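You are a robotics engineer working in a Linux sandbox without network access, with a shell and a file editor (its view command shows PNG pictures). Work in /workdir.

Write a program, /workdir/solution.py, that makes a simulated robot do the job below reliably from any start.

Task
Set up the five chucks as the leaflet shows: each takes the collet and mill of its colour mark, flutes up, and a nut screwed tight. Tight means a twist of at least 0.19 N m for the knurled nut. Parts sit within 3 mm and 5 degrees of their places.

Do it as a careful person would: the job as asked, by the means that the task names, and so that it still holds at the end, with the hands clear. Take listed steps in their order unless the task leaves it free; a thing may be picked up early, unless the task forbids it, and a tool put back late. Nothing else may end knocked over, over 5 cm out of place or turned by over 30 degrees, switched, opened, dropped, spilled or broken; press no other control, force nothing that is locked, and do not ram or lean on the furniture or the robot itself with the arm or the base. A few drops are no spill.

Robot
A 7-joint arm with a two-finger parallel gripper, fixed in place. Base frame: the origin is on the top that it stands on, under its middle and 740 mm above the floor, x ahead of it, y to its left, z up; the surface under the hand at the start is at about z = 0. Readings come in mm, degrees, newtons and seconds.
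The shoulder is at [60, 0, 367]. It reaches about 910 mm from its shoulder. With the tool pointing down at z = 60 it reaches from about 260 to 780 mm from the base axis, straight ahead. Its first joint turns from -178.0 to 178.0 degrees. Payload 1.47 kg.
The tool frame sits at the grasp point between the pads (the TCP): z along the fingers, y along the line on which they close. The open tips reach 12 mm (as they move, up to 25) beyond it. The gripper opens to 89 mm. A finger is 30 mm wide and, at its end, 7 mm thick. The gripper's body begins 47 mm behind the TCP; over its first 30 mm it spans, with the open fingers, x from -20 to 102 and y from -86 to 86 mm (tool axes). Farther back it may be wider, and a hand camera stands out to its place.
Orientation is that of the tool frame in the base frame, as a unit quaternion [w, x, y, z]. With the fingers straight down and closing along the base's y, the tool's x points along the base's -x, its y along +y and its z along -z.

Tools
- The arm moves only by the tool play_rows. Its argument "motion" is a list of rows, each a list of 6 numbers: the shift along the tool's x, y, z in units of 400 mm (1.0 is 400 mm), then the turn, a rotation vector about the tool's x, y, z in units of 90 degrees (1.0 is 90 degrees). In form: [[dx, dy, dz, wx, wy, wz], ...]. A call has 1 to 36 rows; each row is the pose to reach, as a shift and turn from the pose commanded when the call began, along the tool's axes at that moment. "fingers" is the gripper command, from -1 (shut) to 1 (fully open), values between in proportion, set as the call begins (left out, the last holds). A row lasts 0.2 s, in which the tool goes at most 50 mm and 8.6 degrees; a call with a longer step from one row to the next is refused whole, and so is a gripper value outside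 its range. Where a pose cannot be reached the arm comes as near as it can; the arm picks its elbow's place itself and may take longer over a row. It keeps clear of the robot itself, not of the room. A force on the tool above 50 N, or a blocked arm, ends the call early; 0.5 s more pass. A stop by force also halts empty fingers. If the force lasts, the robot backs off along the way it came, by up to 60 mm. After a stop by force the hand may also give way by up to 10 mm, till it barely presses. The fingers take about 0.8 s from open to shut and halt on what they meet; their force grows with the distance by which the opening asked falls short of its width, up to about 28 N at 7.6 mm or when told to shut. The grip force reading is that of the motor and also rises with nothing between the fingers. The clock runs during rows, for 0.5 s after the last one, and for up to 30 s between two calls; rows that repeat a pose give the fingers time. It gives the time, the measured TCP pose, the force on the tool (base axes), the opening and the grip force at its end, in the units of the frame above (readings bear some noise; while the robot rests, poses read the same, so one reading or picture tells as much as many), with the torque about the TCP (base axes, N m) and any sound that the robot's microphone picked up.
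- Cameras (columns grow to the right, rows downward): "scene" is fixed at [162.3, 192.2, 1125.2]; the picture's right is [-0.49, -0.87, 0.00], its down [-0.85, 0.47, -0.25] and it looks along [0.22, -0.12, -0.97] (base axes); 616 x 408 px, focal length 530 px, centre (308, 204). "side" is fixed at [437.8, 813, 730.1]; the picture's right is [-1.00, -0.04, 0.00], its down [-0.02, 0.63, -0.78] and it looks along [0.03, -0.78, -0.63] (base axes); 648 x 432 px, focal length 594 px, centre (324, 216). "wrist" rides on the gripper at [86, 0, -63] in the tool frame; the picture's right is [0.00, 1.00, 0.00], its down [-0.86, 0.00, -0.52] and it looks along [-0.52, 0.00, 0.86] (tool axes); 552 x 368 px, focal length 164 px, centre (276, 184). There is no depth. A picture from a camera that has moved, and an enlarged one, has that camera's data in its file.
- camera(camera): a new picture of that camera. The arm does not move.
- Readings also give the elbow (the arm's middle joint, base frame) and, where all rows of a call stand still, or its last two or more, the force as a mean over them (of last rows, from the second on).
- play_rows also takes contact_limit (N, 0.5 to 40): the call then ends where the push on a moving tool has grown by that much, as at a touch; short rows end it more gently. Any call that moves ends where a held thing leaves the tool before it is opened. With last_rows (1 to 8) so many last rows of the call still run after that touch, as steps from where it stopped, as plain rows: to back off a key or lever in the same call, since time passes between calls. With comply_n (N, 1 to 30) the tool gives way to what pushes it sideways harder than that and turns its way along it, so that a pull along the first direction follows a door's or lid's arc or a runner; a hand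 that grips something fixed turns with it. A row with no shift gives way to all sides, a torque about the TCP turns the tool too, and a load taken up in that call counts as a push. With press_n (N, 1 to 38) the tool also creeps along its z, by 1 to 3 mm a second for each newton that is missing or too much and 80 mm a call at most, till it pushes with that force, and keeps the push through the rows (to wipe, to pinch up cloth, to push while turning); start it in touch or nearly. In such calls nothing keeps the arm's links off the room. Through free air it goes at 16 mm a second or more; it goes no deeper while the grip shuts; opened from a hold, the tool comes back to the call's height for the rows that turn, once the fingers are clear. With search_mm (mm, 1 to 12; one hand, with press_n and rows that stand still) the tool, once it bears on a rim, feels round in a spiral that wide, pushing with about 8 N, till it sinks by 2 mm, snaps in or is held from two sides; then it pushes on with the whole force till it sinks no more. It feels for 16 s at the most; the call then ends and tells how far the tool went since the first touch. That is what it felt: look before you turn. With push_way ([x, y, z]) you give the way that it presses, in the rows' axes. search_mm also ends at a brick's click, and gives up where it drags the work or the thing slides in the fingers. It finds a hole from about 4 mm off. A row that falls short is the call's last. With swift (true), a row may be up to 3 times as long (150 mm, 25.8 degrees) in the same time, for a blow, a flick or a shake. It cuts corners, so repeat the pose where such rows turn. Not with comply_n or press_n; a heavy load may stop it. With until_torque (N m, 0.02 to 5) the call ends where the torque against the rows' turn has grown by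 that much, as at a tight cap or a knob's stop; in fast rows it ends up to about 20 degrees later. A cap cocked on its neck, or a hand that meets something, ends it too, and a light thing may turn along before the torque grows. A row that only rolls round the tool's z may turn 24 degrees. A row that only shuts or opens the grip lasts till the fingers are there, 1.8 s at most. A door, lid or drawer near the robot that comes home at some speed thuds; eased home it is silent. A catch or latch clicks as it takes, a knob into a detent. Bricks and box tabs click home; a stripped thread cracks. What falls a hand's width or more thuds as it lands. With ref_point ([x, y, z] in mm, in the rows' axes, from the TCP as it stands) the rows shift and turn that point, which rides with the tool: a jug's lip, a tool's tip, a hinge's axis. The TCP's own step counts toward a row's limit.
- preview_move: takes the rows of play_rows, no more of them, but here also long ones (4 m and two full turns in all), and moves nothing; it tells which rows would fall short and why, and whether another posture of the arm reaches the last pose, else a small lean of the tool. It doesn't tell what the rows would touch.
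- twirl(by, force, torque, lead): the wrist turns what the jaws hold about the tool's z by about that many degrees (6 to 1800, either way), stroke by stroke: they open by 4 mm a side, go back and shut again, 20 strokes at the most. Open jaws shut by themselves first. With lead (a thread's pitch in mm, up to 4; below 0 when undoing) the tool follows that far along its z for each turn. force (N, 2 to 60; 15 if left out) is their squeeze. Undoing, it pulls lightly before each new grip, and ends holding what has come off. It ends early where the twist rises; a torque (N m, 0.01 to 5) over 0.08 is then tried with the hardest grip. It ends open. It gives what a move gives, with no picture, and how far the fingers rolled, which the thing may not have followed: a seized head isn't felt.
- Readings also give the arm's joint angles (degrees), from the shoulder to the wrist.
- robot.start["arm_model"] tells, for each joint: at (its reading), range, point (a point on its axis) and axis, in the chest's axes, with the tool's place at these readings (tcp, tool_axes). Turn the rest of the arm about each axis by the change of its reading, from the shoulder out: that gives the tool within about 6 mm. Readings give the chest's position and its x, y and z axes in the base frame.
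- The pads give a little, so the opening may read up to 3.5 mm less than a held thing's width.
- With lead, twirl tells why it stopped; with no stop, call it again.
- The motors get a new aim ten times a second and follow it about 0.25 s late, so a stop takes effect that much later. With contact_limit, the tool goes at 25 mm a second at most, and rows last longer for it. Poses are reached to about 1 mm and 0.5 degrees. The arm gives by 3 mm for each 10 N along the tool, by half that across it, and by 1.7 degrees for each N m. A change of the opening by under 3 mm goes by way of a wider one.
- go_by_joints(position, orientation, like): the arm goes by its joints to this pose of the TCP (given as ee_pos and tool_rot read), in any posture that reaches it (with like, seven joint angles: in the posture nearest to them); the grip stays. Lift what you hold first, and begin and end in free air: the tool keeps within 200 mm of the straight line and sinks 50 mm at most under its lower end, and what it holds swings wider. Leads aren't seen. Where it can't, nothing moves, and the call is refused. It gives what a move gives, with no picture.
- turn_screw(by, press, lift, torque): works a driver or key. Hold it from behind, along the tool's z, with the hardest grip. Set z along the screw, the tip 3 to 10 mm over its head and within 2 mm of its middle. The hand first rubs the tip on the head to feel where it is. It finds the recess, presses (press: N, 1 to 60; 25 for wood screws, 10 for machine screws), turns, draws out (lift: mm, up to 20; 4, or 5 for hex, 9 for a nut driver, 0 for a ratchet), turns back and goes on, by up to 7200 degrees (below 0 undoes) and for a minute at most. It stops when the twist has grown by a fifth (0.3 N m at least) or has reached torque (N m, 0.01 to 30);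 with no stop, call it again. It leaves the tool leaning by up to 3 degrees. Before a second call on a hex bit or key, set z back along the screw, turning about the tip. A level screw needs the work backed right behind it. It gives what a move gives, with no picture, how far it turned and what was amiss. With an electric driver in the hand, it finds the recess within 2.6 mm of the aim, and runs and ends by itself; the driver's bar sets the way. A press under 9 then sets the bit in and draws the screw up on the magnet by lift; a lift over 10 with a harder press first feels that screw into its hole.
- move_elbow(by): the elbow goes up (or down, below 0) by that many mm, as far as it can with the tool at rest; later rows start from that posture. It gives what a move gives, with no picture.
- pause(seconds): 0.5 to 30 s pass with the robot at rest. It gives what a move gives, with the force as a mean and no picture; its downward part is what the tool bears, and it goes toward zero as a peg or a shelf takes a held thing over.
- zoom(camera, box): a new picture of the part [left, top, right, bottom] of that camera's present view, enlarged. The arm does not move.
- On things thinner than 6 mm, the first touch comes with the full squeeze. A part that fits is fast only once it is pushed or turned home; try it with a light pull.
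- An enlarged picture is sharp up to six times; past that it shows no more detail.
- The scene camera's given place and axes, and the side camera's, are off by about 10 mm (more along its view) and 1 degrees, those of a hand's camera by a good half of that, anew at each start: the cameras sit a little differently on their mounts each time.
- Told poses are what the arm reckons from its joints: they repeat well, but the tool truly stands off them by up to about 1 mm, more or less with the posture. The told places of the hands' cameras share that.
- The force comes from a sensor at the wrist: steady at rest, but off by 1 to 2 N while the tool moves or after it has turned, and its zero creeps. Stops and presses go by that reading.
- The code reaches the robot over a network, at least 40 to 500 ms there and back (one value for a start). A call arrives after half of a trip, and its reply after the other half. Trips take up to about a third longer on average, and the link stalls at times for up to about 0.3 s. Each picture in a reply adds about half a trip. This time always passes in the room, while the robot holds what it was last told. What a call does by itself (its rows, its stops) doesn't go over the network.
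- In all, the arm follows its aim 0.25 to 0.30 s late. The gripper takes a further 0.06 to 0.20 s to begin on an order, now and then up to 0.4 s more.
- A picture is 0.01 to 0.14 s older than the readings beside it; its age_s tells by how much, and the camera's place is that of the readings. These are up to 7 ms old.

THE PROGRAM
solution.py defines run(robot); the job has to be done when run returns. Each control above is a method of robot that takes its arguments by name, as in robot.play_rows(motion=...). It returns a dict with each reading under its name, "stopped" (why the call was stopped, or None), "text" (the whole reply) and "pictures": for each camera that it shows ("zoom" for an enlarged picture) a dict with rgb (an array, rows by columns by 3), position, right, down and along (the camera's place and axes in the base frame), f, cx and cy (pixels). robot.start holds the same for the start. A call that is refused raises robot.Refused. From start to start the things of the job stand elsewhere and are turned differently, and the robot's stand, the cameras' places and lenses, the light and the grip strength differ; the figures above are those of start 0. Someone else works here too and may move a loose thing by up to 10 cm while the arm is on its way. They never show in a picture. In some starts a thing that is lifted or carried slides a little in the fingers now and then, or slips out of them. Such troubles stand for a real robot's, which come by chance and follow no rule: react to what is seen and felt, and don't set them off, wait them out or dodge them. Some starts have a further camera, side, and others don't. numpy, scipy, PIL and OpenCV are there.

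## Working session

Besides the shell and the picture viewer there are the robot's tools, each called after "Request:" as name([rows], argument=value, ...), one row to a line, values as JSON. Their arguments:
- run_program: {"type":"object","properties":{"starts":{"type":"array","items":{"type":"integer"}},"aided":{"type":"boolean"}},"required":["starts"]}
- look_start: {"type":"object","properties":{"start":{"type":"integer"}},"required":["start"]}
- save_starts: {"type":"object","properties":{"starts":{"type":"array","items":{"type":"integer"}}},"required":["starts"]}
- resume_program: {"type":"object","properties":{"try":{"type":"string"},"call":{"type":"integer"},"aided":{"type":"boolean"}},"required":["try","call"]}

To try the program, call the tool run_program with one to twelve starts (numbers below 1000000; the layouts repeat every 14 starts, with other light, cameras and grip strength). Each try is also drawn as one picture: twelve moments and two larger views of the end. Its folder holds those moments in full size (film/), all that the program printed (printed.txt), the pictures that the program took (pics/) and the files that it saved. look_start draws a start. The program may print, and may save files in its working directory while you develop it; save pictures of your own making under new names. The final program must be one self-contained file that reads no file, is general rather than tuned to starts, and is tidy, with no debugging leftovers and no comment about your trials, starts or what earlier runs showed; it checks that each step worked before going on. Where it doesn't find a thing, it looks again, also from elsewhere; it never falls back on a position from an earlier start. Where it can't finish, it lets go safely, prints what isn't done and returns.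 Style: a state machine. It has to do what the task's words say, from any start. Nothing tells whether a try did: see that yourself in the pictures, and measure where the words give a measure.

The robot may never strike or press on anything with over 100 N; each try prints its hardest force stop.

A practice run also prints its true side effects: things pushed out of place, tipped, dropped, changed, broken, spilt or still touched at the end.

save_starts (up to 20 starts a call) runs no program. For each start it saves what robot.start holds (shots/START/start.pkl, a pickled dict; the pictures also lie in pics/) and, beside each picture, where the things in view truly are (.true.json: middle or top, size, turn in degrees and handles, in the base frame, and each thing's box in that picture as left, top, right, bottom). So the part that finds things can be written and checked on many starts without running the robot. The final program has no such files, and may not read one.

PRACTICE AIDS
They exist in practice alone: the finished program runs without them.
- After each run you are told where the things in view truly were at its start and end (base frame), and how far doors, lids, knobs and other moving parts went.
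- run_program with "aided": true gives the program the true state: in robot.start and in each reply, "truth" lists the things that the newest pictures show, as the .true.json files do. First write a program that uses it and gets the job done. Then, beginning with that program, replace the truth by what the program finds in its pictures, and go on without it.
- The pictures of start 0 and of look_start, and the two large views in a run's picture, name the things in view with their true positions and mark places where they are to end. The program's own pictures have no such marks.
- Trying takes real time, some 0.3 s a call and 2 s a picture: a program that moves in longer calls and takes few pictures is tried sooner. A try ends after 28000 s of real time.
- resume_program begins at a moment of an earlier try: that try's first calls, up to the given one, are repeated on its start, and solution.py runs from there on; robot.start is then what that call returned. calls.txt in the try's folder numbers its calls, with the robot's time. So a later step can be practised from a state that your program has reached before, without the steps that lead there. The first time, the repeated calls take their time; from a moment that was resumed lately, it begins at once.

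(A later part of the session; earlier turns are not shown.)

View /workdir/view/a.png

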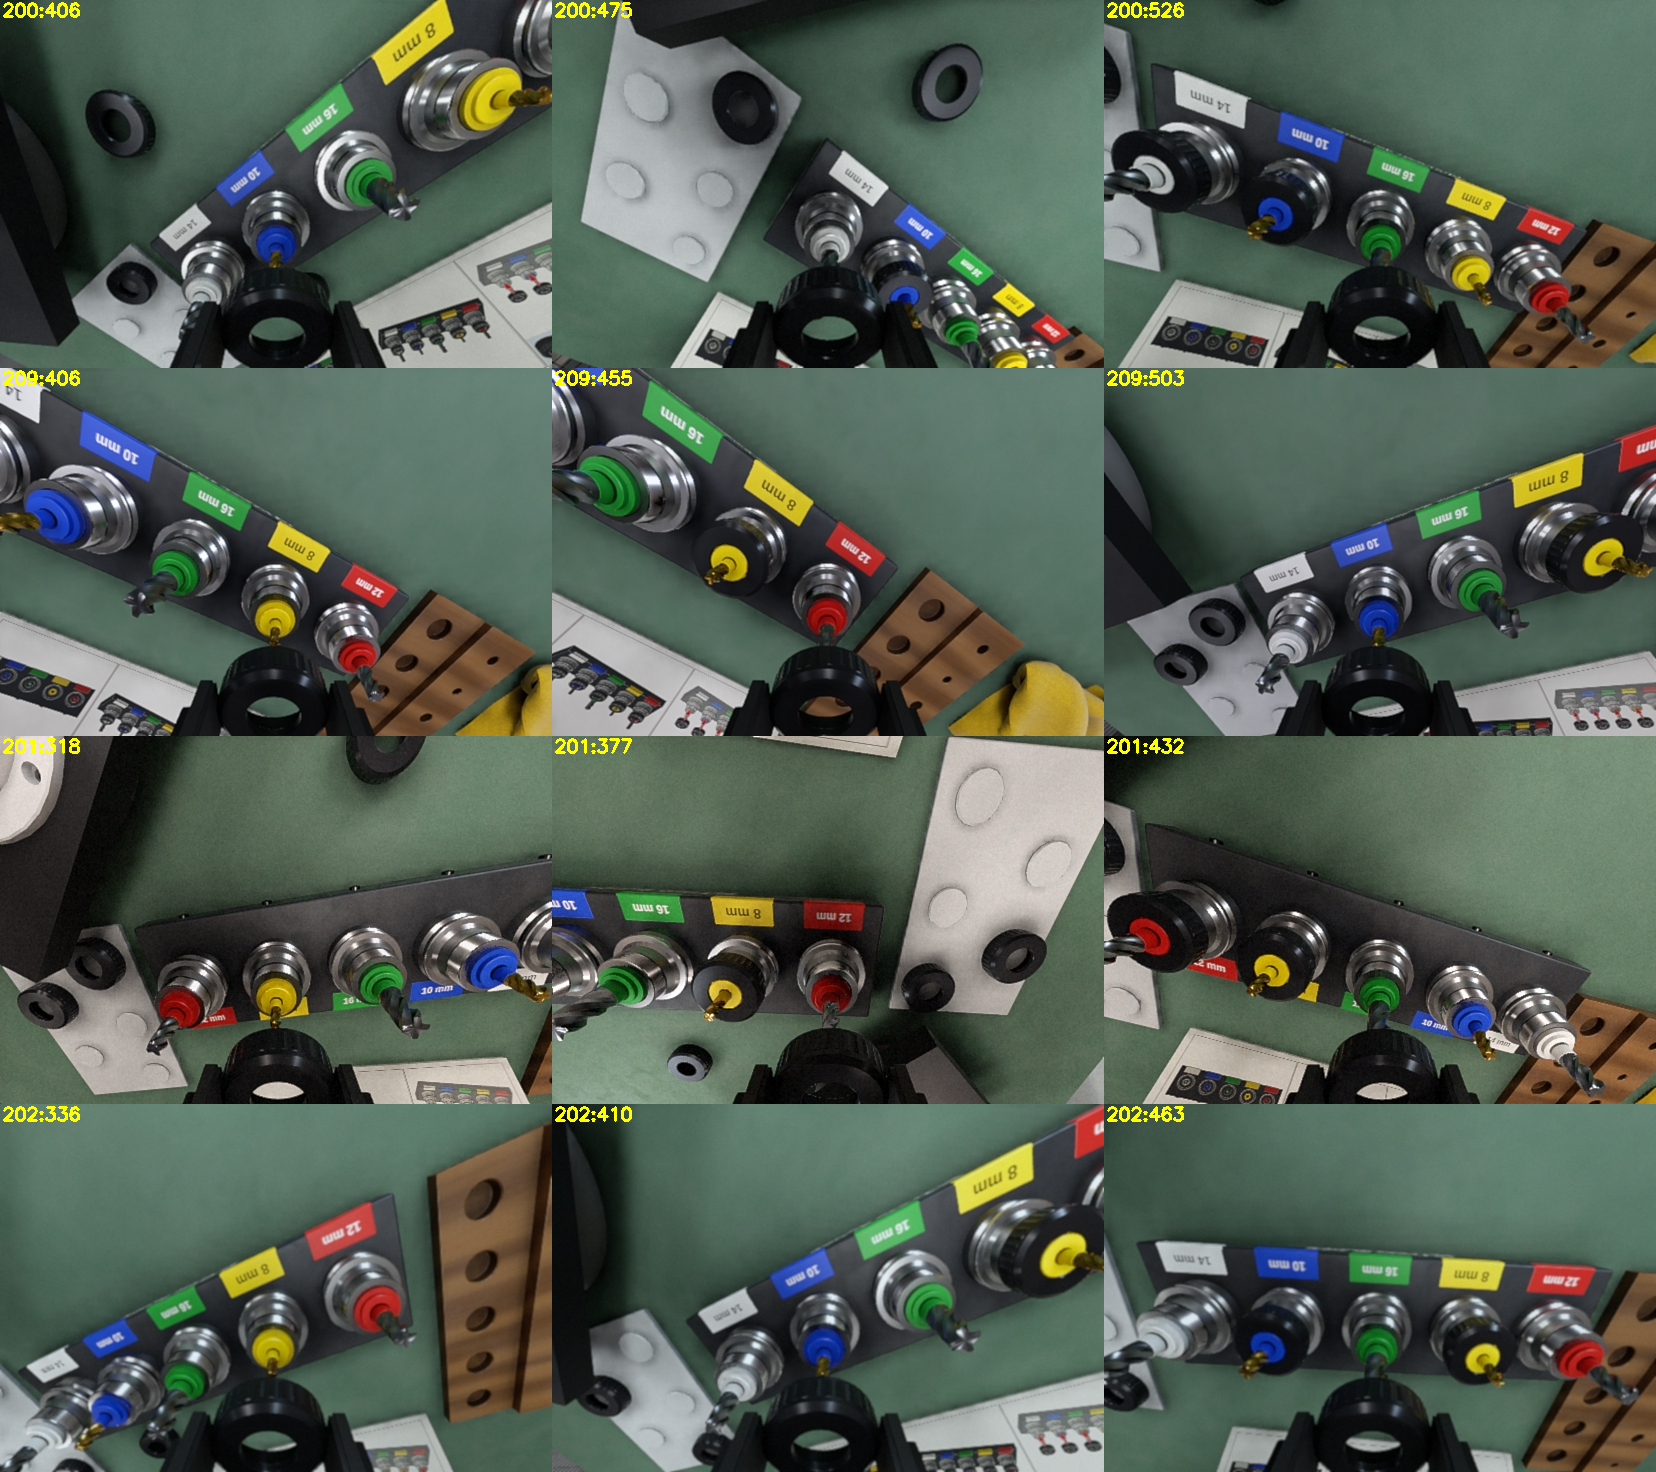

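View /workdir/view/b.png

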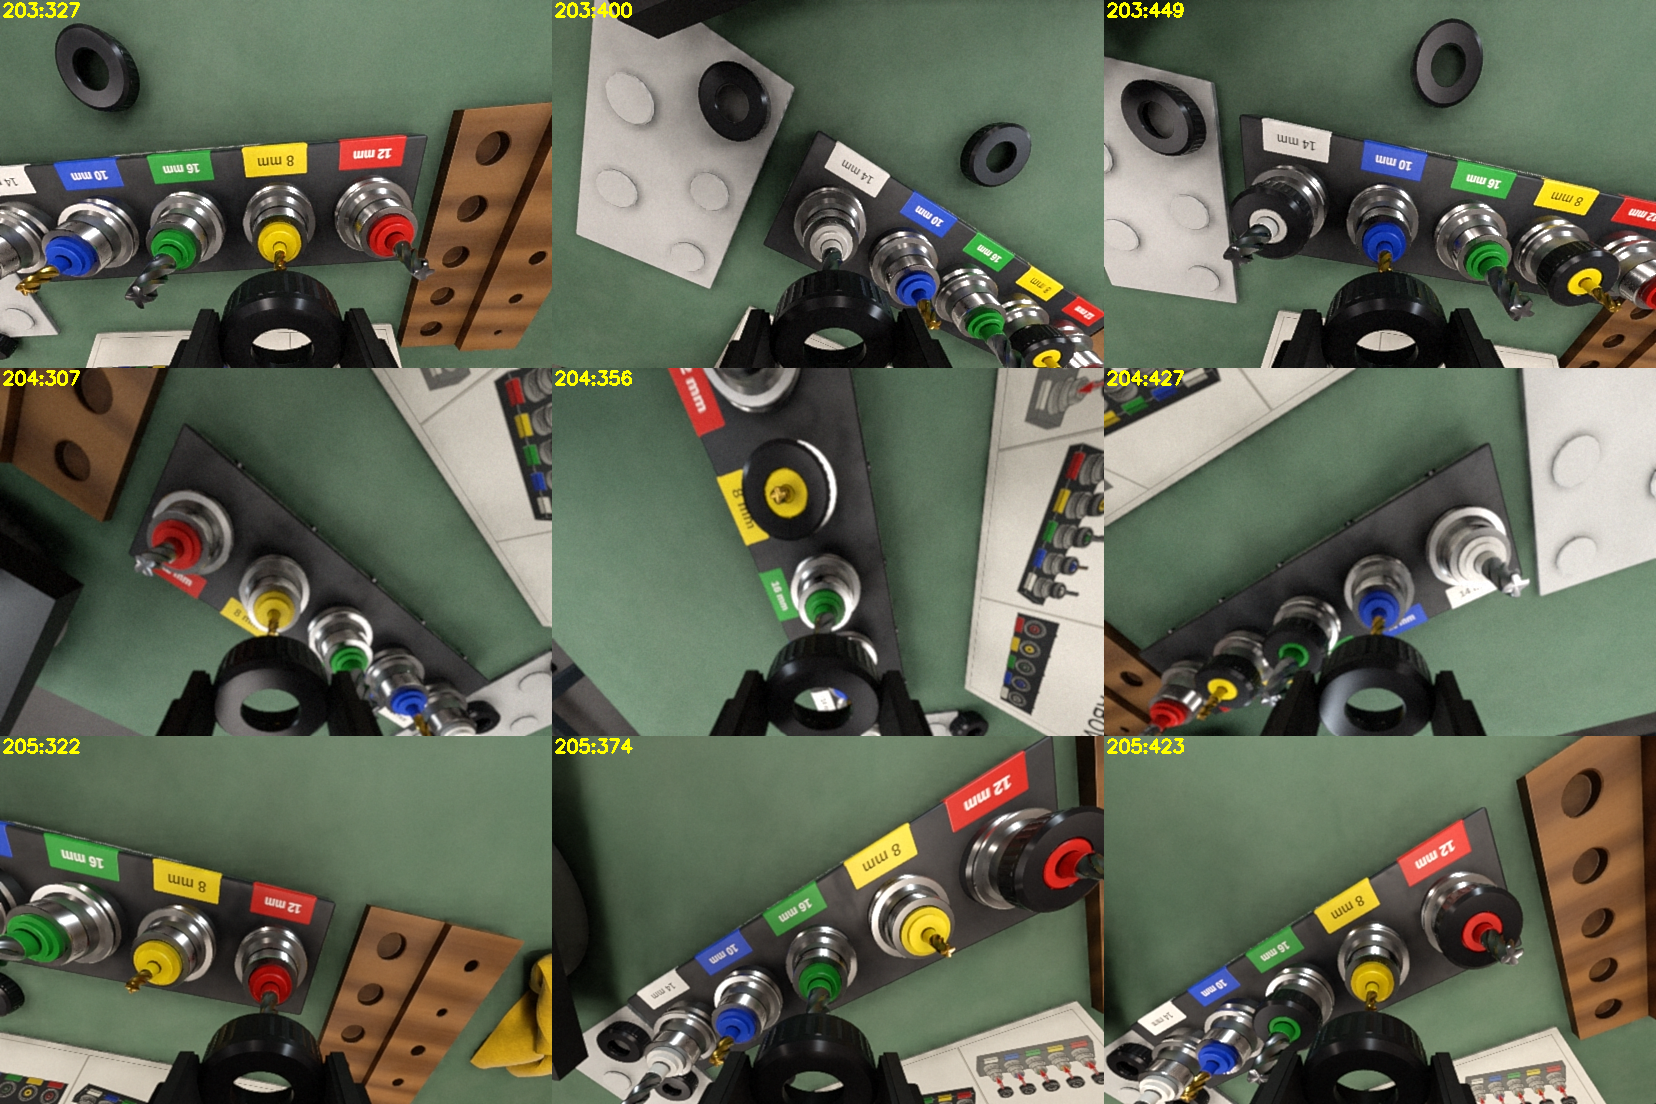

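View /workdir/view/c.png

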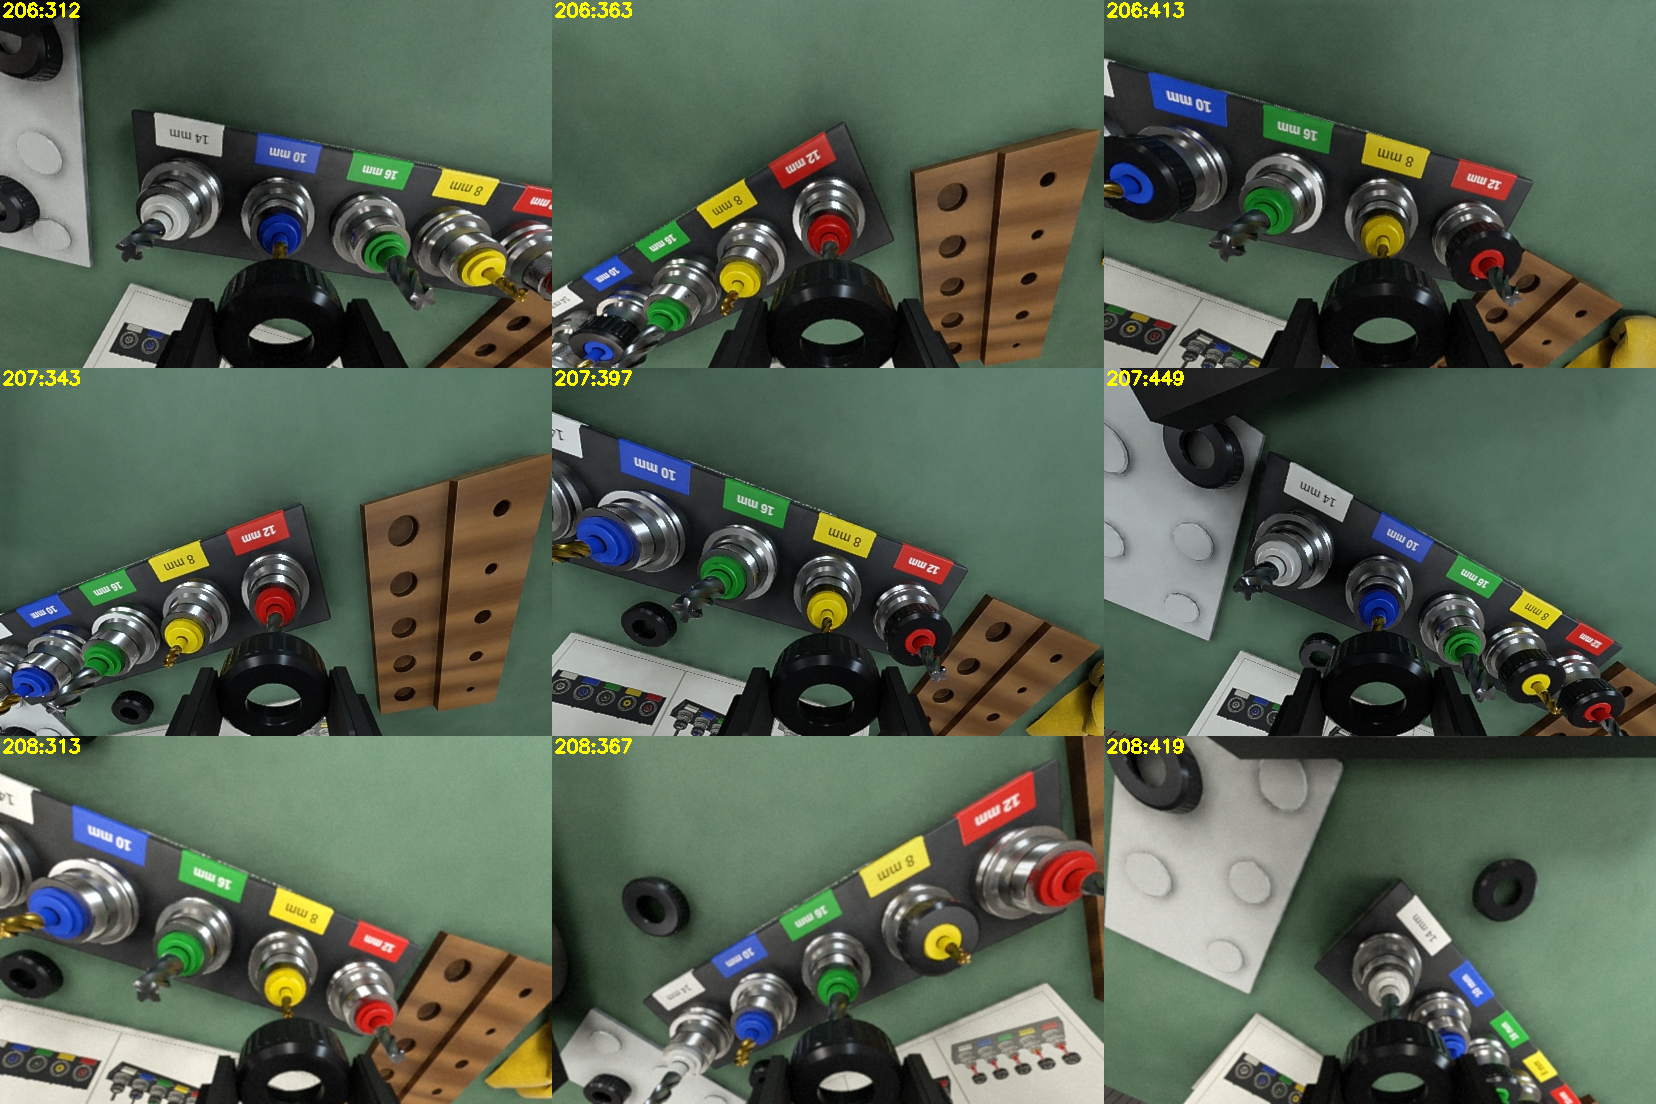

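Request:
run_program(starts=[210,211,212,213,224,225,226,227,1214,1215,1216,1217])

```text
start 210: the program ran to its end; ended at 1666 s after 864 calls; force stops 0; side effects: none; picture: runs/029_start210/film.png
truly, at the start (base frame, mm): chuck setting block middle [373.0, 6.0, 46.0], turned -133.0 degrees; red-topped collet middle [571.0, 28.0, 20.0], turned 145.0 degrees; red-banded mill middle [589.0, 302.0, 47.0], turned -135.0 degrees; yellow-topped collet middle [457.0, 303.0, 20.0], turned 76.0 degrees; yellow-banded mill middle [747.0, 144.0, 41.0], turned -135.0 degrees; green-topped collet middle [794.0, 211.0, 20.0], turned -36.0 degrees; green-banded mill middle [668.0, 223.0, 51.0], turned -135.0 degrees; blue-topped collet middle [790.0, -38.0, 20.0], turned -59.0 degrees; blue-banded mill middle [629.0, 262.0, 43.0], turned -135.0 degrees; white-topped collet middle [612.0, 166.0, 25.0], turned -135.0 degrees; white-banded mill middle [708.0, 183.0, 48.0], turned -135.0 degrees; knurled nut middle [168.0, 32.0, 11.0], turned -116.0 degrees; knurled nut middle [109.0, -218.0, 19.0], turned -135.0 degrees; knurled nut middle [195.0, -190.0, 19.0], turned -135.0 degrees; knurled nut middle [110.0, -354.0, 11.0], turned 79.0 degrees; knurled nut middle [377.0, -386.0, 11.0], turned -98.0 degrees
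truly, at the end (base frame, mm): chuck setting block middle [373.0, 6.0, 46.0], turned -133.0 degrees; red-topped collet middle [486.0, 126.0, 82.0], turned -98.0 degrees; red-banded mill middle [486.0, 126.0, 104.0], turned -135.0 degrees; yellow-topped collet middle [430.0, 66.0, 82.0], turned 10.0 degrees; yellow-banded mill middle [430.0, 66.0, 98.0], turned -142.0 degrees; green-topped collet middle [374.0, 6.0, 82.0], turned 4.0 degrees; green-banded mill middle [374.0, 6.0, 108.0], turned -151.0 degrees; blue-topped collet middle [318.0, -54.0, 82.0], turned 166.0 degrees; blue-banded mill middle [318.0, -54.0, 100.0], turned -119.0 degrees; white-topped collet middle [261.0, -113.0, 82.0], turned -149.0 degrees; white-banded mill middle [261.0, -113.0, 105.0], turned -113.0 degrees; knurled nut middle [373.0, 6.0, 92.0], turned 26.0 degrees; knurled nut middle [317.0, -54.0, 92.0], turned 118.0 degrees; knurled nut middle [261.0, -114.0, 91.0], turned -40.0 degrees; knurled nut middle [429.0, 66.0, 92.0], turned -80.0 degrees; knurled nut middle [397.0, -284.0, 14.0], turned 9.0 degrees
carry: the collet of the red chuck has left the fingers
carry: a move by the joints ended early (the held thing left the tool; the commanded pose is now the measured one)
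carry: a move by the joints ended early (the held thing left the tool; the commanded pose is now the measured one)
search: a move by the joints ended early (None)
search: a move by the joints ended early (None)
not done: the nut of the red chuck

start 211: the program ran to its end; ended at 985 s after 567 calls; force stops 0; side effects: none; picture: runs/029_start211/film.png
truly, at the start (base frame, mm): chuck setting block middle [359.0, -2.0, 46.0], turned -136.0 degrees; red-topped collet middle [519.0, 6.0, 20.0], turned 179.0 degrees; red-banded mill middle [589.0, 302.0, 47.0], turned -135.0 degrees; yellow-topped collet middle [578.0, 65.0, 20.0], turned -160.0 degrees; yellow-banded mill middle [747.0, 144.0, 41.0], turned -135.0 degrees; green-topped collet middle [291.0, 75.0, 20.0], turned 166.0 degrees; green-banded mill middle [668.0, 223.0, 51.0], turned -135.0 degrees; blue-topped collet middle [831.0, 108.0, 20.0], turned 60.0 degrees; blue-banded mill middle [629.0, 262.0, 43.0], turned -135.0 degrees; white-topped collet middle [414.0, 292.0, 20.0], turned 83.0 degrees; white-banded mill middle [708.0, 183.0, 48.0], turned -135.0 degrees; knurled nut middle [138.0, -152.0, 19.0], turned -135.0 degrees; knurled nut middle [111.0, -239.0, 19.0], turned -135.0 degrees; knurled nut middle [305.0, -278.0, 16.0], turned 45.0 degrees; knurled nut middle [48.0, -369.0, 11.0], turned 54.0 degrees; knurled nut middle [363.0, -396.0, 11.0], turned 116.0 degrees
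truly, at the end (base frame, mm): chuck setting block middle [359.0, -2.0, 46.0], turned -136.0 degrees; red-topped collet middle [477.0, 113.0, 82.0], turned -161.0 degrees; red-banded mill middle [477.0, 113.0, 104.0], turned -172.0 degrees; yellow-topped collet middle [418.0, 56.0, 82.0], turned -154.0 degrees; yellow-banded mill middle [418.0, 56.0, 98.0], turned -125.0 degrees; green-topped collet middle [359.0, -1.0, 82.0], turned 133.0 degrees; green-banded mill middle [359.0, -1.0, 108.0], turned -166.0 degrees; blue-topped collet middle [301.0, -59.0, 82.0], turned 158.0 degrees; blue-banded mill middle [302.0, -59.0, 100.0], turned 173.0 degrees; white-topped collet middle [242.0, -116.0, 82.0], turned -91.0 degrees; white-banded mill middle [242.0, -116.0, 105.0], turned 46.0 degrees; knurled nut middle [301.0, -59.0, 91.0], turned 120.0 degrees; knurled nut middle [242.0, -117.0, 92.0], turned -118.0 degrees; knurled nut middle [418.0, 55.0, 92.0], turned -65.0 degrees; knurled nut middle [359.0, -2.0, 92.0], turned -58.0 degrees; knurled nut middle [477.0, 113.0, 92.0], turned -32.0 degrees
approach: the nut of the yellow chuck rests otherwise than was thought

start 212: the program ran to its end; ended at 2044 s after 1013 calls; force stops 0; side effects: none; picture: runs/029_start212/film.png
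truly, at the start (base frame, mm): chuck setting block middle [370.0, -245.0, 46.0], turned 180.0 degrees; red-topped collet middle [501.0, -361.0, 20.0], turned 147.0 degrees; red-banded mill middle [716.0, -217.0, 47.0], turned -173.0 degrees; yellow-topped collet middle [430.0, -351.0, 20.0], turned -168.0 degrees; yellow-banded mill middle [745.0, -439.0, 41.0], turned -173.0 degrees; green-topped collet middle [507.0, -78.0, 20.0], turned -119.0 degrees; green-banded mill middle [731.0, -328.0, 51.0], turned -173.0 degrees; blue-topped collet middle [514.0, -139.0, 20.0], turned -168.0 degrees; blue-banded mill middle [724.0, -272.0, 43.0], turned -173.0 degrees; white-topped collet middle [731.0, -81.0, 20.0], turned -127.0 degrees; white-banded mill middle [738.0, -383.0, 48.0], turned -173.0 degrees; knurled nut middle [266.0, -112.0, 11.0], turned 71.0 degrees; knurled nut middle [10.0, -248.0, 19.0], turned 180.0 degrees; knurled nut middle [109.0, -247.0, 19.0], turned 166.0 degrees; knurled nut middle [-102.0, -290.0, 11.0], turned -79.0 degrees; knurled nut middle [87.0, -429.0, 15.0], turned -157.0 degrees
truly, at the end (base frame, mm): chuck setting block middle [370.0, -245.0, 46.0], turned 180.0 degrees; red-topped collet middle [534.0, -245.0, 82.0], turned 138.0 degrees; red-banded mill middle [534.0, -245.0, 104.0], turned 164.0 degrees; yellow-topped collet middle [452.0, -245.0, 82.0], turned -148.0 degrees; yellow-banded mill middle [453.0, -245.0, 98.0], turned 180.0 degrees; green-topped collet middle [370.0, -245.0, 82.0], turned -90.0 degrees; green-banded mill middle [369.0, -245.0, 108.0], turned -160.0 degrees; blue-topped collet middle [288.0, -245.0, 82.0], turned 159.0 degrees; blue-banded mill middle [289.0, -245.0, 100.0], turned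 -142.0 degrees; white-topped collet middle [206.0, -245.0, 82.0], turned 174.0 degrees; white-banded mill middle [106.0, -320.0, 15.0], turned -88.0 degrees; knurled nut middle [288.0, -245.0, 92.0], turned 109.0 degrees; knurled nut middle [534.0, -245.0, 92.0], turned -9.0 degrees; knurled nut middle [109.0, -247.0, 19.0], turned 166.0 degrees; knurled nut middle [452.0, -245.0, 92.0], turned 124.0 degrees; knurled nut middle [370.0, -245.0, 92.0], turned 106.0 degrees
carry: the mill of the white chuck has left the fingers
shove: the hand cannot get round the mill of the white chuck
approach: the nut of the green chuck rests otherwise than was thought
not done: the mill of the white chuck
not done: the nut of the white chuck

start 213: the program ran to its end; ended at 1045 s after 569 calls; force stops 0; side effects: none; picture: runs/029_start213/film.png
truly, at the start (base frame, mm): chuck setting block middle [298.0, 133.0, 46.0], turned -51.0 degrees; red-topped collet middle [777.0, 188.0, 20.0], turned -73.0 degrees; red-banded mill middle [571.0, 304.0, 47.0], turned -132.0 degrees; yellow-topped collet middle [365.0, 297.0, 20.0], turned -103.0 degrees; yellow-banded mill middle [738.0, 154.0, 41.0], turned -132.0 degrees; green-topped collet middle [500.0, 124.0, 20.0], turned -10.0 degrees; green-banded mill middle [654.0, 229.0, 51.0], turned -132.0 degrees; blue-topped collet middle [817.0, -52.0, 20.0], turned -102.0 degrees; blue-banded mill middle [613.0, 267.0, 43.0], turned -132.0 degrees; white-topped collet middle [803.0, 34.0, 20.0], turned -107.0 degrees; white-banded mill middle [696.0, 192.0, 48.0], turned -132.0 degrees; knurled nut middle [176.0, -18.0, 11.0], turned -103.0 degrees; knurled nut middle [189.0, -350.0, 19.0],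 turned -77.0 degrees; knurled nut middle [200.0, -205.0, 19.0], turned -137.0 degrees; knurled nut middle [265.0, -84.0, 11.0], turned -11.0 degrees; knurled nut middle [313.0, -190.0, 11.0], turned -65.0 degrees
truly, at the end (base frame, mm): chuck setting block middle [298.0, 133.0, 46.0], turned -51.0 degrees; red-topped collet middle [196.0, 261.0, 82.0], turned 25.0 degrees; red-banded mill middle [196.0, 261.0, 104.0], turned -117.0 degrees; yellow-topped collet middle [247.0, 197.0, 82.0], turned -132.0 degrees; yellow-banded mill middle [247.0, 197.0, 98.0], turned -115.0 degrees; green-topped collet middle [298.0, 132.0, 82.0], turned 29.0 degrees; green-banded mill middle [298.0, 132.0, 108.0], turned -133.0 degrees; blue-topped collet middle [349.0, 68.0, 82.0], turned 177.0 degrees; blue-banded mill middle [349.0, 68.0, 100.0], turned -126.0 degrees; white-topped collet middle [400.0, 4.0, 82.0], turned -123.0 degrees; white-banded mill middle [400.0, 4.0, 105.0], turned -132.0 degrees; knurled nut middle [247.0, 197.0, 92.0], turned 80.0 degrees; knurled nut middle [400.0, 5.0, 92.0], turned 138.0 degrees; knurled nut middle [349.0, 69.0, 91.0], turned -47.0 degrees; knurled nut middle [196.0, 261.0, 92.0], turned 87.0 degrees; knurled nut middle [298.0, 133.0, 92.0], turned 130.0 degrees
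calibrate: the block is not in sight

start 224: the program ran to its end; ended at 941 s after 524 calls; force stops 0; side effects: none; picture: runs/029_start224/film.png
truly, at the start (base frame, mm): chuck setting block middle [373.0, 6.0, 46.0], turned -133.0 degrees; red-topped collet middle [571.0, 28.0, 20.0], turned 145.0 degrees; red-banded mill middle [589.0, 302.0, 47.0], turned -135.0 degrees; yellow-topped collet middle [457.0, 303.0, 20.0], turned 76.0 degrees; yellow-banded mill middle [747.0, 144.0, 41.0], turned -135.0 degrees; green-topped collet middle [794.0, 211.0, 20.0], turned -36.0 degrees; green-banded mill middle [668.0, 223.0, 51.0], turned -135.0 degrees; blue-topped collet middle [790.0, -38.0, 20.0], turned -59.0 degrees; blue-banded mill middle [629.0, 262.0, 43.0], turned -135.0 degrees; white-topped collet middle [612.0, 166.0, 25.0], turned -135.0 degrees; white-banded mill middle [708.0, 183.0, 48.0], turned -135.0 degrees; knurled nut middle [168.0, 32.0, 11.0], turned -116.0 degrees; knurled nut middle [109.0, -218.0, 19.0], turned -135.0 degrees; knurled nut middle [195.0, -190.0, 19.0], turned -135.0 degrees; knurled nut middle [110.0, -354.0, 11.0], turned 79.0 degrees; knurled nut middle [377.0, -386.0, 11.0], turned -98.0 degrees
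truly, at the end (base frame, mm): chuck setting block middle [373.0, 6.0, 46.0], turned -133.0 degrees; red-topped collet middle [486.0, 126.0, 82.0], turned 132.0 degrees; red-banded mill middle [486.0, 126.0, 104.0], turned -150.0 degrees; yellow-topped collet middle [430.0, 66.0, 82.0], turned 77.0 degrees; yellow-banded mill middle [430.0, 66.0, 98.0], turned -148.0 degrees; green-topped collet middle [374.0, 6.0, 82.0], turned 7.0 degrees; green-banded mill middle [374.0, 6.0, 108.0], turned -173.0 degrees; blue-topped collet middle [318.0, -54.0, 82.0], turned -164.0 degrees; blue-banded mill middle [318.0, -54.0, 100.0], turned -180.0 degrees; white-topped collet middle [262.0, -114.0, 82.0], turned -157.0 degrees; white-banded mill middle [261.0, -114.0, 105.0], turned 180.0 degrees; knurled nut middle [486.0, 126.0, 91.0], turned 34.0 degrees; knurled nut middle [373.0, 6.0, 92.0], turned 85.0 degrees; knurled nut middle [261.0, -114.0, 92.0], turned 119.0 degrees; knurled nut middle [317.0, -54.0, 92.0], turned -58.0 degrees; knurled nut middle [429.0, 66.0, 92.0], turned 107.0 degrees
grasp: the fingers did not close on the collet of the red chuck

start 225: the program ran to its end; ended at 1138 s after 619 calls; force stops 0; side effects: none; picture: runs/029_start225/film.png
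truly, at the start (base frame, mm): chuck setting block middle [359.0, -2.0, 46.0], turned -136.0 degrees; red-topped collet middle [519.0, 6.0, 20.0], turned 179.0 degrees; red-banded mill middle [589.0, 302.0, 47.0], turned -135.0 degrees; yellow-topped collet middle [578.0, 65.0, 20.0], turned -160.0 degrees; yellow-banded mill middle [747.0, 144.0, 41.0], turned -135.0 degrees; green-topped collet middle [291.0, 75.0, 20.0], turned 166.0 degrees; green-banded mill middle [668.0, 223.0, 51.0], turned -135.0 degrees; blue-topped collet middle [831.0, 108.0, 20.0], turned 60.0 degrees; blue-banded mill middle [629.0, 262.0, 43.0], turned -135.0 degrees; white-topped collet middle [414.0, 292.0, 20.0], turned 83.0 degrees; white-banded mill middle [708.0, 183.0, 48.0], turned -135.0 degrees; knurled nut middle [138.0, -152.0, 19.0], turned -135.0 degrees; knurled nut middle [111.0, -239.0, 19.0], turned -135.0 degrees; knurled nut middle [305.0, -278.0, 16.0], turned 45.0 degrees; knurled nut middle [48.0, -369.0, 11.0], turned 54.0 degrees; knurled nut middle [363.0, -396.0, 11.0], turned 116.0 degrees
truly, at the end (base frame, mm): chuck setting block middle [359.0, -2.0, 46.0], turned -136.0 degrees; red-topped collet middle [477.0, 113.0, 82.0], turned -176.0 degrees; red-banded mill middle [477.0, 113.0, 104.0], turned -158.0 degrees; yellow-topped collet middle [418.0, 55.0, 82.0], turned 123.0 degrees; yellow-banded mill middle [418.0, 55.0, 98.0], turned -135.0 degrees; green-topped collet middle [359.0, -2.0, 82.0], turned 134.0 degrees; green-banded mill middle [359.0, -2.0, 108.0], turned -165.0 degrees; blue-topped collet middle [301.0, -59.0, 82.0], turned 158.0 degrees; blue-banded mill middle [301.0, -60.0, 100.0], turned -158.0 degrees; white-topped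 collet middle [242.0, -117.0, 82.0], turned -170.0 degrees; white-banded mill middle [242.0, -117.0, 105.0], turned -44.0 degrees; knurled nut middle [242.0, -117.0, 91.0], turned -147.0 degrees; knurled nut middle [301.0, -59.0, 92.0], turned 84.0 degrees; knurled nut middle [359.0, -2.0, 92.0], turned -25.0 degrees; knurled nut middle [418.0, 55.0, 92.0], turned -87.0 degrees; knurled nut middle [477.0, 113.0, 92.0], turned -64.0 degrees
carry: the collet of the yellow chuck has left the fingers
carry: a move by the joints ended early (the held thing left the tool; the commanded pose is now the measured one)
approach: the nut of the green chuck rests otherwise than was thought

start 226: the program ran to its end; ended at 1153 s after 625 calls; force stops 0; side effects: none; picture: runs/029_start226/film.png
truly, at the start (base frame, mm): chuck setting block middle [370.0, -245.0, 46.0], turned 180.0 degrees; red-topped collet middle [501.0, -361.0, 20.0], turned 147.0 degrees; red-banded mill middle [716.0, -217.0, 47.0], turned -173.0 degrees; yellow-topped collet middle [430.0, -351.0, 20.0], turned -168.0 degrees; yellow-banded mill middle [745.0, -439.0, 41.0], turned -173.0 degrees; green-topped collet middle [507.0, -78.0, 20.0], turned -119.0 degrees; green-banded mill middle [731.0, -328.0, 51.0], turned -173.0 degrees; blue-topped collet middle [514.0, -139.0, 20.0], turned -168.0 degrees; blue-banded mill middle [724.0, -272.0, 43.0], turned -173.0 degrees; white-topped collet middle [731.0, -81.0, 20.0], turned -127.0 degrees; white-banded mill middle [738.0, -383.0, 48.0], turned -173.0 degrees; knurled nut middle [266.0, -112.0, 11.0], turned 71.0 degrees; knurled nut middle [10.0, -248.0, 19.0], turned 180.0 degrees; knurled nut middle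 [109.0, -247.0, 19.0], turned 166.0 degrees; knurled nut middle [-102.0, -290.0, 11.0], turned -79.0 degrees; knurled nut middle [87.0, -429.0, 15.0], turned -157.0 degrees
truly, at the end (base frame, mm): chuck setting block middle [370.0, -245.0, 46.0], turned 180.0 degrees; red-topped collet middle [534.0, -246.0, 82.0], turned 154.0 degrees; red-banded mill middle [535.0, -245.0, 104.0], turned 180.0 degrees; yellow-topped collet middle [452.0, -245.0, 82.0], turned 178.0 degrees; yellow-banded mill middle [452.0, -245.0, 98.0], turned 180.0 degrees; green-topped collet middle [370.0, -245.0, 82.0], turned -139.0 degrees; green-banded mill middle [370.0, -245.0, 108.0], turned 176.0 degrees; blue-topped collet middle [288.0, -245.0, 82.0], turned -178.0 degrees; blue-banded mill middle [288.0, -245.0, 100.0], turned -148.0 degrees; white-topped collet middle [206.0, -245.0, 82.0], turned -164.0 degrees; white-banded mill middle [206.0, -245.0, 105.0], turned -96.0 degrees; knurled nut middle [534.0, -245.0, 92.0], turned 106.0 degrees; knurled nut middle [288.0, -245.0, 92.0], turned 34.0 degrees; knurled nut middle [206.0, -245.0, 92.0], turned -85.0 degrees; knurled nut middle [370.0, -245.0, 92.0], turned 131.0 degrees; knurled nut middle [452.0, -245.0, 92.0], turned -12.0 degrees
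carry: the mill of the blue chuck has left the fingers
carry: a move by the joints ended early (the held thing left the tool; the commanded pose is now the measured one)
carry: a move by the joints ended early (the held thing left the tool; the commanded pose is now the measured one)
approach: the nut of the yellow chuck rests otherwise than was thought

start 227: the program ran to its end; ended at 926 s after 549 calls; force stops 0; side effects: none; picture: runs/029_start227/film.png
truly, at the start (base frame, mm): chuck setting block middle [298.0, 133.0, 46.0], turned -51.0 degrees; red-topped collet middle [777.0, 188.0, 20.0], turned -73.0 degrees; red-banded mill middle [571.0, 304.0, 47.0], turned -132.0 degrees; yellow-topped collet middle [365.0, 297.0, 20.0], turned -103.0 degrees; yellow-banded mill middle [738.0, 154.0, 41.0], turned -132.0 degrees; green-topped collet middle [500.0, 124.0, 20.0], turned -10.0 degrees; green-banded mill middle [654.0, 229.0, 51.0], turned -132.0 degrees; blue-topped collet middle [817.0, -52.0, 20.0], turned -102.0 degrees; blue-banded mill middle [613.0, 267.0, 43.0], turned -132.0 degrees; white-topped collet middle [803.0, 34.0, 20.0], turned -107.0 degrees; white-banded mill middle [696.0, 192.0, 48.0], turned -132.0 degrees; knurled nut middle [176.0, -18.0, 11.0], turned -103.0 degrees; knurled nut middle [189.0, -350.0, 19.0], turned -77.0 degrees; knurled nut middle [200.0, -205.0, 19.0], turned -137.0 degrees; knurled nut middle [265.0, -84.0, 11.0], turned -11.0 degrees; knurled nut middle [313.0, -190.0, 11.0], turned -65.0 degrees
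truly, at the end (base frame, mm): chuck setting block middle [298.0, 133.0, 46.0], turned -51.0 degrees; red-topped collet middle [196.0, 261.0, 82.0], turned 23.0 degrees; red-banded mill middle [196.0, 261.0, 104.0], turned -109.0 degrees; yellow-topped collet middle [247.0, 197.0, 82.0], turned -97.0 degrees; yellow-banded mill middle [247.0, 197.0, 98.0], turned -109.0 degrees; green-topped collet middle [298.0, 133.0, 82.0], turned 14.0 degrees; green-banded mill middle [299.0, 133.0, 108.0], turned -116.0 degrees; blue-topped collet middle [349.0, 68.0, 82.0], turned 148.0 degrees; blue-banded mill middle [349.0, 68.0, 100.0], turned -147.0 degrees; white-topped collet middle [401.0, 4.0, 82.0], turned -85.0 degrees; white-banded mill middle [401.0, 4.0, 105.0], turned -154.0 degrees; knurled nut middle [196.0, 261.0, 91.0], turned 166.0 degrees; knurled nut middle [349.0, 69.0, 92.0], turned 169.0 degrees; knurled nut middle [400.0, 4.0, 91.0], turned 47.0 degrees; knurled nut middle [247.0, 197.0, 91.0], turned 50.0 degrees; knurled nut middle [298.0, 133.0, 92.0], turned 127.0 degrees
grasp: the fingers did not close on the collet of the green chuck

start 1214: the program ran to its end; ended at 1065 s after 588 calls; force stops 0; side effects: none; picture: runs/029_start1214/film.png
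truly, at the start (base frame, mm): chuck setting block middle [344.0, 36.0, 46.0], turned -122.0 degrees; red-topped collet middle [770.0, 8.0, 20.0], turned -67.0 degrees; red-banded mill middle [589.0, 302.0, 47.0], turned -135.0 degrees; yellow-topped collet middle [532.0, 245.0, 25.0], turned -135.0 degrees; yellow-banded mill middle [747.0, 144.0, 41.0], turned -135.0 degrees; green-topped collet middle [572.0, 206.0, 25.0], turned -135.0 degrees; green-banded mill middle [668.0, 223.0, 51.0], turned -135.0 degrees; blue-topped collet middle [790.0, 234.0, 20.0], turned 143.0 degrees; blue-banded mill middle [629.0, 262.0, 43.0], turned -135.0 degrees; white-topped collet middle [507.0, 314.0, 20.0], turned -11.0 degrees; white-banded mill middle [708.0, 183.0, 48.0], turned -135.0 degrees; knurled nut middle [110.0, -167.0, 19.0], turned -130.0 degrees; knurled nut middle [92.0, -255.0, 19.0], turned -130.0 degrees; knurled nut middle [198.0, -287.0, 19.0], turned 31.0 degrees; knurled nut middle [132.0, -408.0, 11.0], turned -17.0 degrees; knurled nut middle [302.0, -386.0, 11.0], turned 58.0 degrees
truly, at the end (base frame, mm): chuck setting block middle [344.0, 36.0, 46.0], turned -122.0 degrees; red-topped collet middle [430.0, 176.0, 82.0], turned 41.0 degrees; red-banded mill middle [430.0, 176.0, 104.0], turned -136.0 degrees; yellow-topped collet middle [387.0, 106.0, 82.0], turned -92.0 degrees; yellow-banded mill middle [387.0, 106.0, 98.0], turned -142.0 degrees; green-topped collet middle [344.0, 36.0, 82.0], turned -178.0 degrees; green-banded mill middle [344.0, 37.0, 108.0], turned -151.0 degrees; blue-topped collet middle [301.0, -33.0, 82.0], turned -122.0 degrees; blue-banded mill middle [301.0, -33.0, 100.0], turned -165.0 degrees; white-topped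 collet middle [258.0, -103.0, 82.0], turned 158.0 degrees; white-banded mill middle [258.0, -103.0, 105.0], turned -150.0 degrees; knurled nut middle [257.0, -103.0, 91.0], turned 81.0 degrees; knurled nut middle [430.0, 176.0, 92.0], turned 138.0 degrees; knurled nut middle [300.0, -34.0, 92.0], turned -131.0 degrees; knurled nut middle [344.0, 36.0, 92.0], turned -133.0 degrees; knurled nut middle [387.0, 106.0, 91.0], turned -130.0 degrees
grasp: the fingers did not close on the nut of the yellow chuck
carry: the nut of the yellow chuck has left the fingers
carry: the nut of the white chuck has left the fingers

start 1215: the program ran to its end; ended at 969 s after 545 calls; force stops 0; side effects: none; picture: runs/029_start1215/film.png
truly, at the start (base frame, mm): chuck setting block middle [337.0, 21.0, 46.0], turned -132.0 degrees; red-topped collet middle [529.0, 61.0, 20.0], turned 149.0 degrees; red-banded mill middle [589.0, 302.0, 47.0], turned -135.0 degrees; yellow-topped collet middle [789.0, 255.0, 20.0], turned -156.0 degrees; yellow-banded mill middle [747.0, 144.0, 41.0], turned -135.0 degrees; green-topped collet middle [414.0, -59.0, 20.0], turned 52.0 degrees; green-banded mill middle [668.0, 223.0, 51.0], turned -135.0 degrees; blue-topped collet middle [324.0, 196.0, 20.0], turned 75.0 degrees; blue-banded mill middle [629.0, 262.0, 43.0], turned -135.0 degrees; white-topped collet middle [415.0, 285.0, 20.0], turned -153.0 degrees; white-banded mill middle [708.0, 183.0, 48.0], turned -135.0 degrees; knurled nut middle [138.0, -152.0, 19.0], turned -135.0 degrees; knurled nut middle [353.0, -381.0, 11.0], turned 17.0 degrees; knurled nut middle [361.0, -140.0, 11.0], turned 75.0 degrees; knurled nut middle [205.0, -451.0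, 11.0], turned -1.0 degrees; knurled nut middle [219.0, -302.0, 19.0], turned 167.0 degrees
truly, at the end (base frame, mm): chuck setting block middle [337.0, 21.0, 46.0], turned -132.0 degrees; red-topped collet middle [447.0, 144.0, 82.0], turned 176.0 degrees; red-banded mill middle [447.0, 144.0, 104.0], turned -128.0 degrees; yellow-topped collet middle [392.0, 82.0, 82.0], turned 124.0 degrees; yellow-banded mill middle [392.0, 82.0, 98.0], turned -142.0 degrees; green-topped collet middle [337.0, 21.0, 82.0], turned 97.0 degrees; green-banded mill middle [337.0, 21.0, 108.0], turned 179.0 degrees; blue-topped collet middle [283.0, -40.0, 82.0], turned 88.0 degrees; blue-banded mill middle [283.0, -40.0, 100.0], turned -165.0 degrees; white-topped collet middle [228.0, -102.0, 82.0], turned 16.0 degrees; white-banded mill middle [227.0, -102.0, 105.0], turned 37.0 degrees; knurled nut middle [228.0, -102.0, 91.0], turned -178.0 degrees; knurled nut middle [337.0, 21.0, 92.0], turned -128.0 degrees; knurled nut middle [392.0, 82.0, 92.0], turned -174.0 degrees; knurled nut middle [446.0, 144.0, 92.0], turned 178.0 degrees; knurled nut middle [283.0, -40.0, 91.0], turned -13.0 degrees

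start 1216: the program ran to its end; ended at 1044 s after 539 calls; force stops 0; side effects: none; picture: runs/029_start1216/film.png
truly, at the start (base frame, mm): chuck setting block middle [399.0, 71.0, 46.0], turned -137.0 degrees; red-topped collet middle [828.0, 16.0, 20.0], turned -176.0 degrees; red-banded mill middle [621.0, 351.0, 47.0], turned -133.0 degrees; yellow-topped collet middle [597.0, 118.0, 20.0], turned -18.0 degrees; yellow-banded mill middle [785.0, 199.0, 41.0], turned -133.0 degrees; green-topped collet middle [325.0, 156.0, 20.0], turned 10.0 degrees; green-banded mill middle [703.0, 275.0, 51.0], turned -133.0 degrees; blue-topped collet middle [785.0, 54.0, 20.0], turned -142.0 degrees; blue-banded mill middle [662.0, 313.0, 43.0], turned -133.0 degrees; white-topped collet middle [552.0, 389.0, 20.0], turned 62.0 degrees; white-banded mill middle [744.0, 237.0, 48.0], turned -133.0 degrees; knurled nut middle [218.0, 72.0, 11.0], turned 101.0 degrees; knurled nut middle [131.0, -213.0, 19.0], turned -122.0 degrees; knurled nut middle [355.0, -135.0, 11.0], turned 48.0 degrees; knurled nut middle [385.0, -349.0, 11.0], turned 122.0 degrees; knurled nut middle [258.0, -418.0, 11.0], turned -91.0 degrees
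truly, at the end (base frame, mm): chuck setting block middle [399.0, 71.0, 46.0], turned -137.0 degrees; red-topped collet middle [520.0, 182.0, 82.0], turned -109.0 degrees; red-banded mill middle [521.0, 182.0, 104.0], turned -156.0 degrees; yellow-topped collet middle [460.0, 127.0, 82.0], turned 18.0 degrees; yellow-banded mill middle [460.0, 127.0, 98.0], turned -125.0 degrees; green-topped collet middle [400.0, 71.0, 82.0], turned -16.0 degrees; green-banded mill middle [400.0, 71.0, 108.0], turned -104.0 degrees; blue-topped collet middle [339.0, 15.0, 82.0], turned 114.0 degrees; blue-banded mill middle [339.0, 15.0, 100.0], turned -149.0 degrees; white-topped collet middle [279.0, -40.0, 82.0], turned -127.0 degrees; white-banded mill middle [279.0, -40.0, 105.0], turned -42.0 degrees; knurled nut middle [460.0, 126.0, 92.0], turned -133.0 degrees; knurled nut middle [279.0, -41.0, 92.0], turned 115.0 degrees; knurled nut middle [339.0, 15.0, 91.0], turned 141.0 degrees; knurled nut middle [399.0, 71.0, 92.0], turned -61.0 degrees; knurled nut middle [520.0, 182.0, 92.0], turned 111.0 degrees
carry: the mill of the white chuck has left the fingers

start 1217: the program ran to its end; ended at 923 s after 534 calls; force stops 0; side effects: none; picture: runs/029_start1217/film.png
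truly, at the start (base frame, mm): chuck setting block middle [370.0, -195.0, 46.0], turned 180.0 degrees; red-topped collet middle [528.0, -313.0, 20.0], turned 20.0 degrees; red-banded mill middle [730.0, -153.0, 47.0], turned 180.0 degrees; yellow-topped collet middle [476.0, -22.0, 20.0], turned -118.0 degrees; yellow-banded mill middle [730.0, -377.0, 41.0], turned 180.0 degrees; green-topped collet middle [295.0, -297.0, 20.0], turned -105.0 degrees; green-banded mill middle [730.0, -265.0, 51.0], turned 180.0 degrees; blue-topped collet middle [724.0, 32.0, 20.0], turned 48.0 degrees; blue-banded mill middle [730.0, -209.0, 43.0], turned 180.0 degrees; white-topped collet middle [650.0, -540.0, 20.0], turned 133.0 degrees; white-banded mill middle [730.0, -321.0, 48.0], turned 180.0 degrees; knurled nut middle [98.0, -175.0, 19.0], turned 176.0 degrees; knurled nut middle [15.0, -212.0, 19.0], turned 176.0 degrees; knurled nut middle [92.0, -260.0, 19.0], turned 176.0 degrees; knurled nut middle [-130.0, -306.0, 11.0], turned -165.0 degrees; knurled nut middle [23.0, -384.0, 17.0], turned -156.0 degrees
truly, at the end (base frame, mm): chuck setting block middle [370.0, -195.0, 46.0], turned 180.0 degrees; red-topped collet middle [534.0, -195.0, 82.0], turned 42.0 degrees; red-banded mill middle [534.0, -196.0, 104.0], turned 165.0 degrees; yellow-topped collet middle [452.0, -196.0, 82.0], turned -141.0 degrees; yellow-banded mill middle [452.0, -196.0, 98.0], turned -158.0 degrees; green-topped collet middle [370.0, -196.0, 82.0], turned -14.0 degrees; green-banded mill middle [370.0, -196.0, 108.0], turned 164.0 degrees; blue-topped collet middle [288.0, -195.0, 82.0], turned 42.0 degrees; blue-banded mill middle [288.0, -195.0, 100.0], turned -173.0 degrees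; white-topped collet middle [206.0, -195.0, 82.0], turned -75.0 degrees; white-banded mill middle [205.0, -195.0, 105.0], turned 30.0 degrees; knurled nut middle [288.0, -195.0, 92.0], turned -14.0 degrees; knurled nut middle [452.0, -195.0, 92.0], turned 62.0 degrees; knurled nut middle [206.0, -195.0, 92.0], turned -42.0 degrees; knurled nut middle [534.0, -195.0, 92.0], turned 63.0 degrees; knurled nut middle [370.0, -195.0, 92.0], turned 23.0 degrees
approach: the nut of the green chuck rests otherwise than was thought
```

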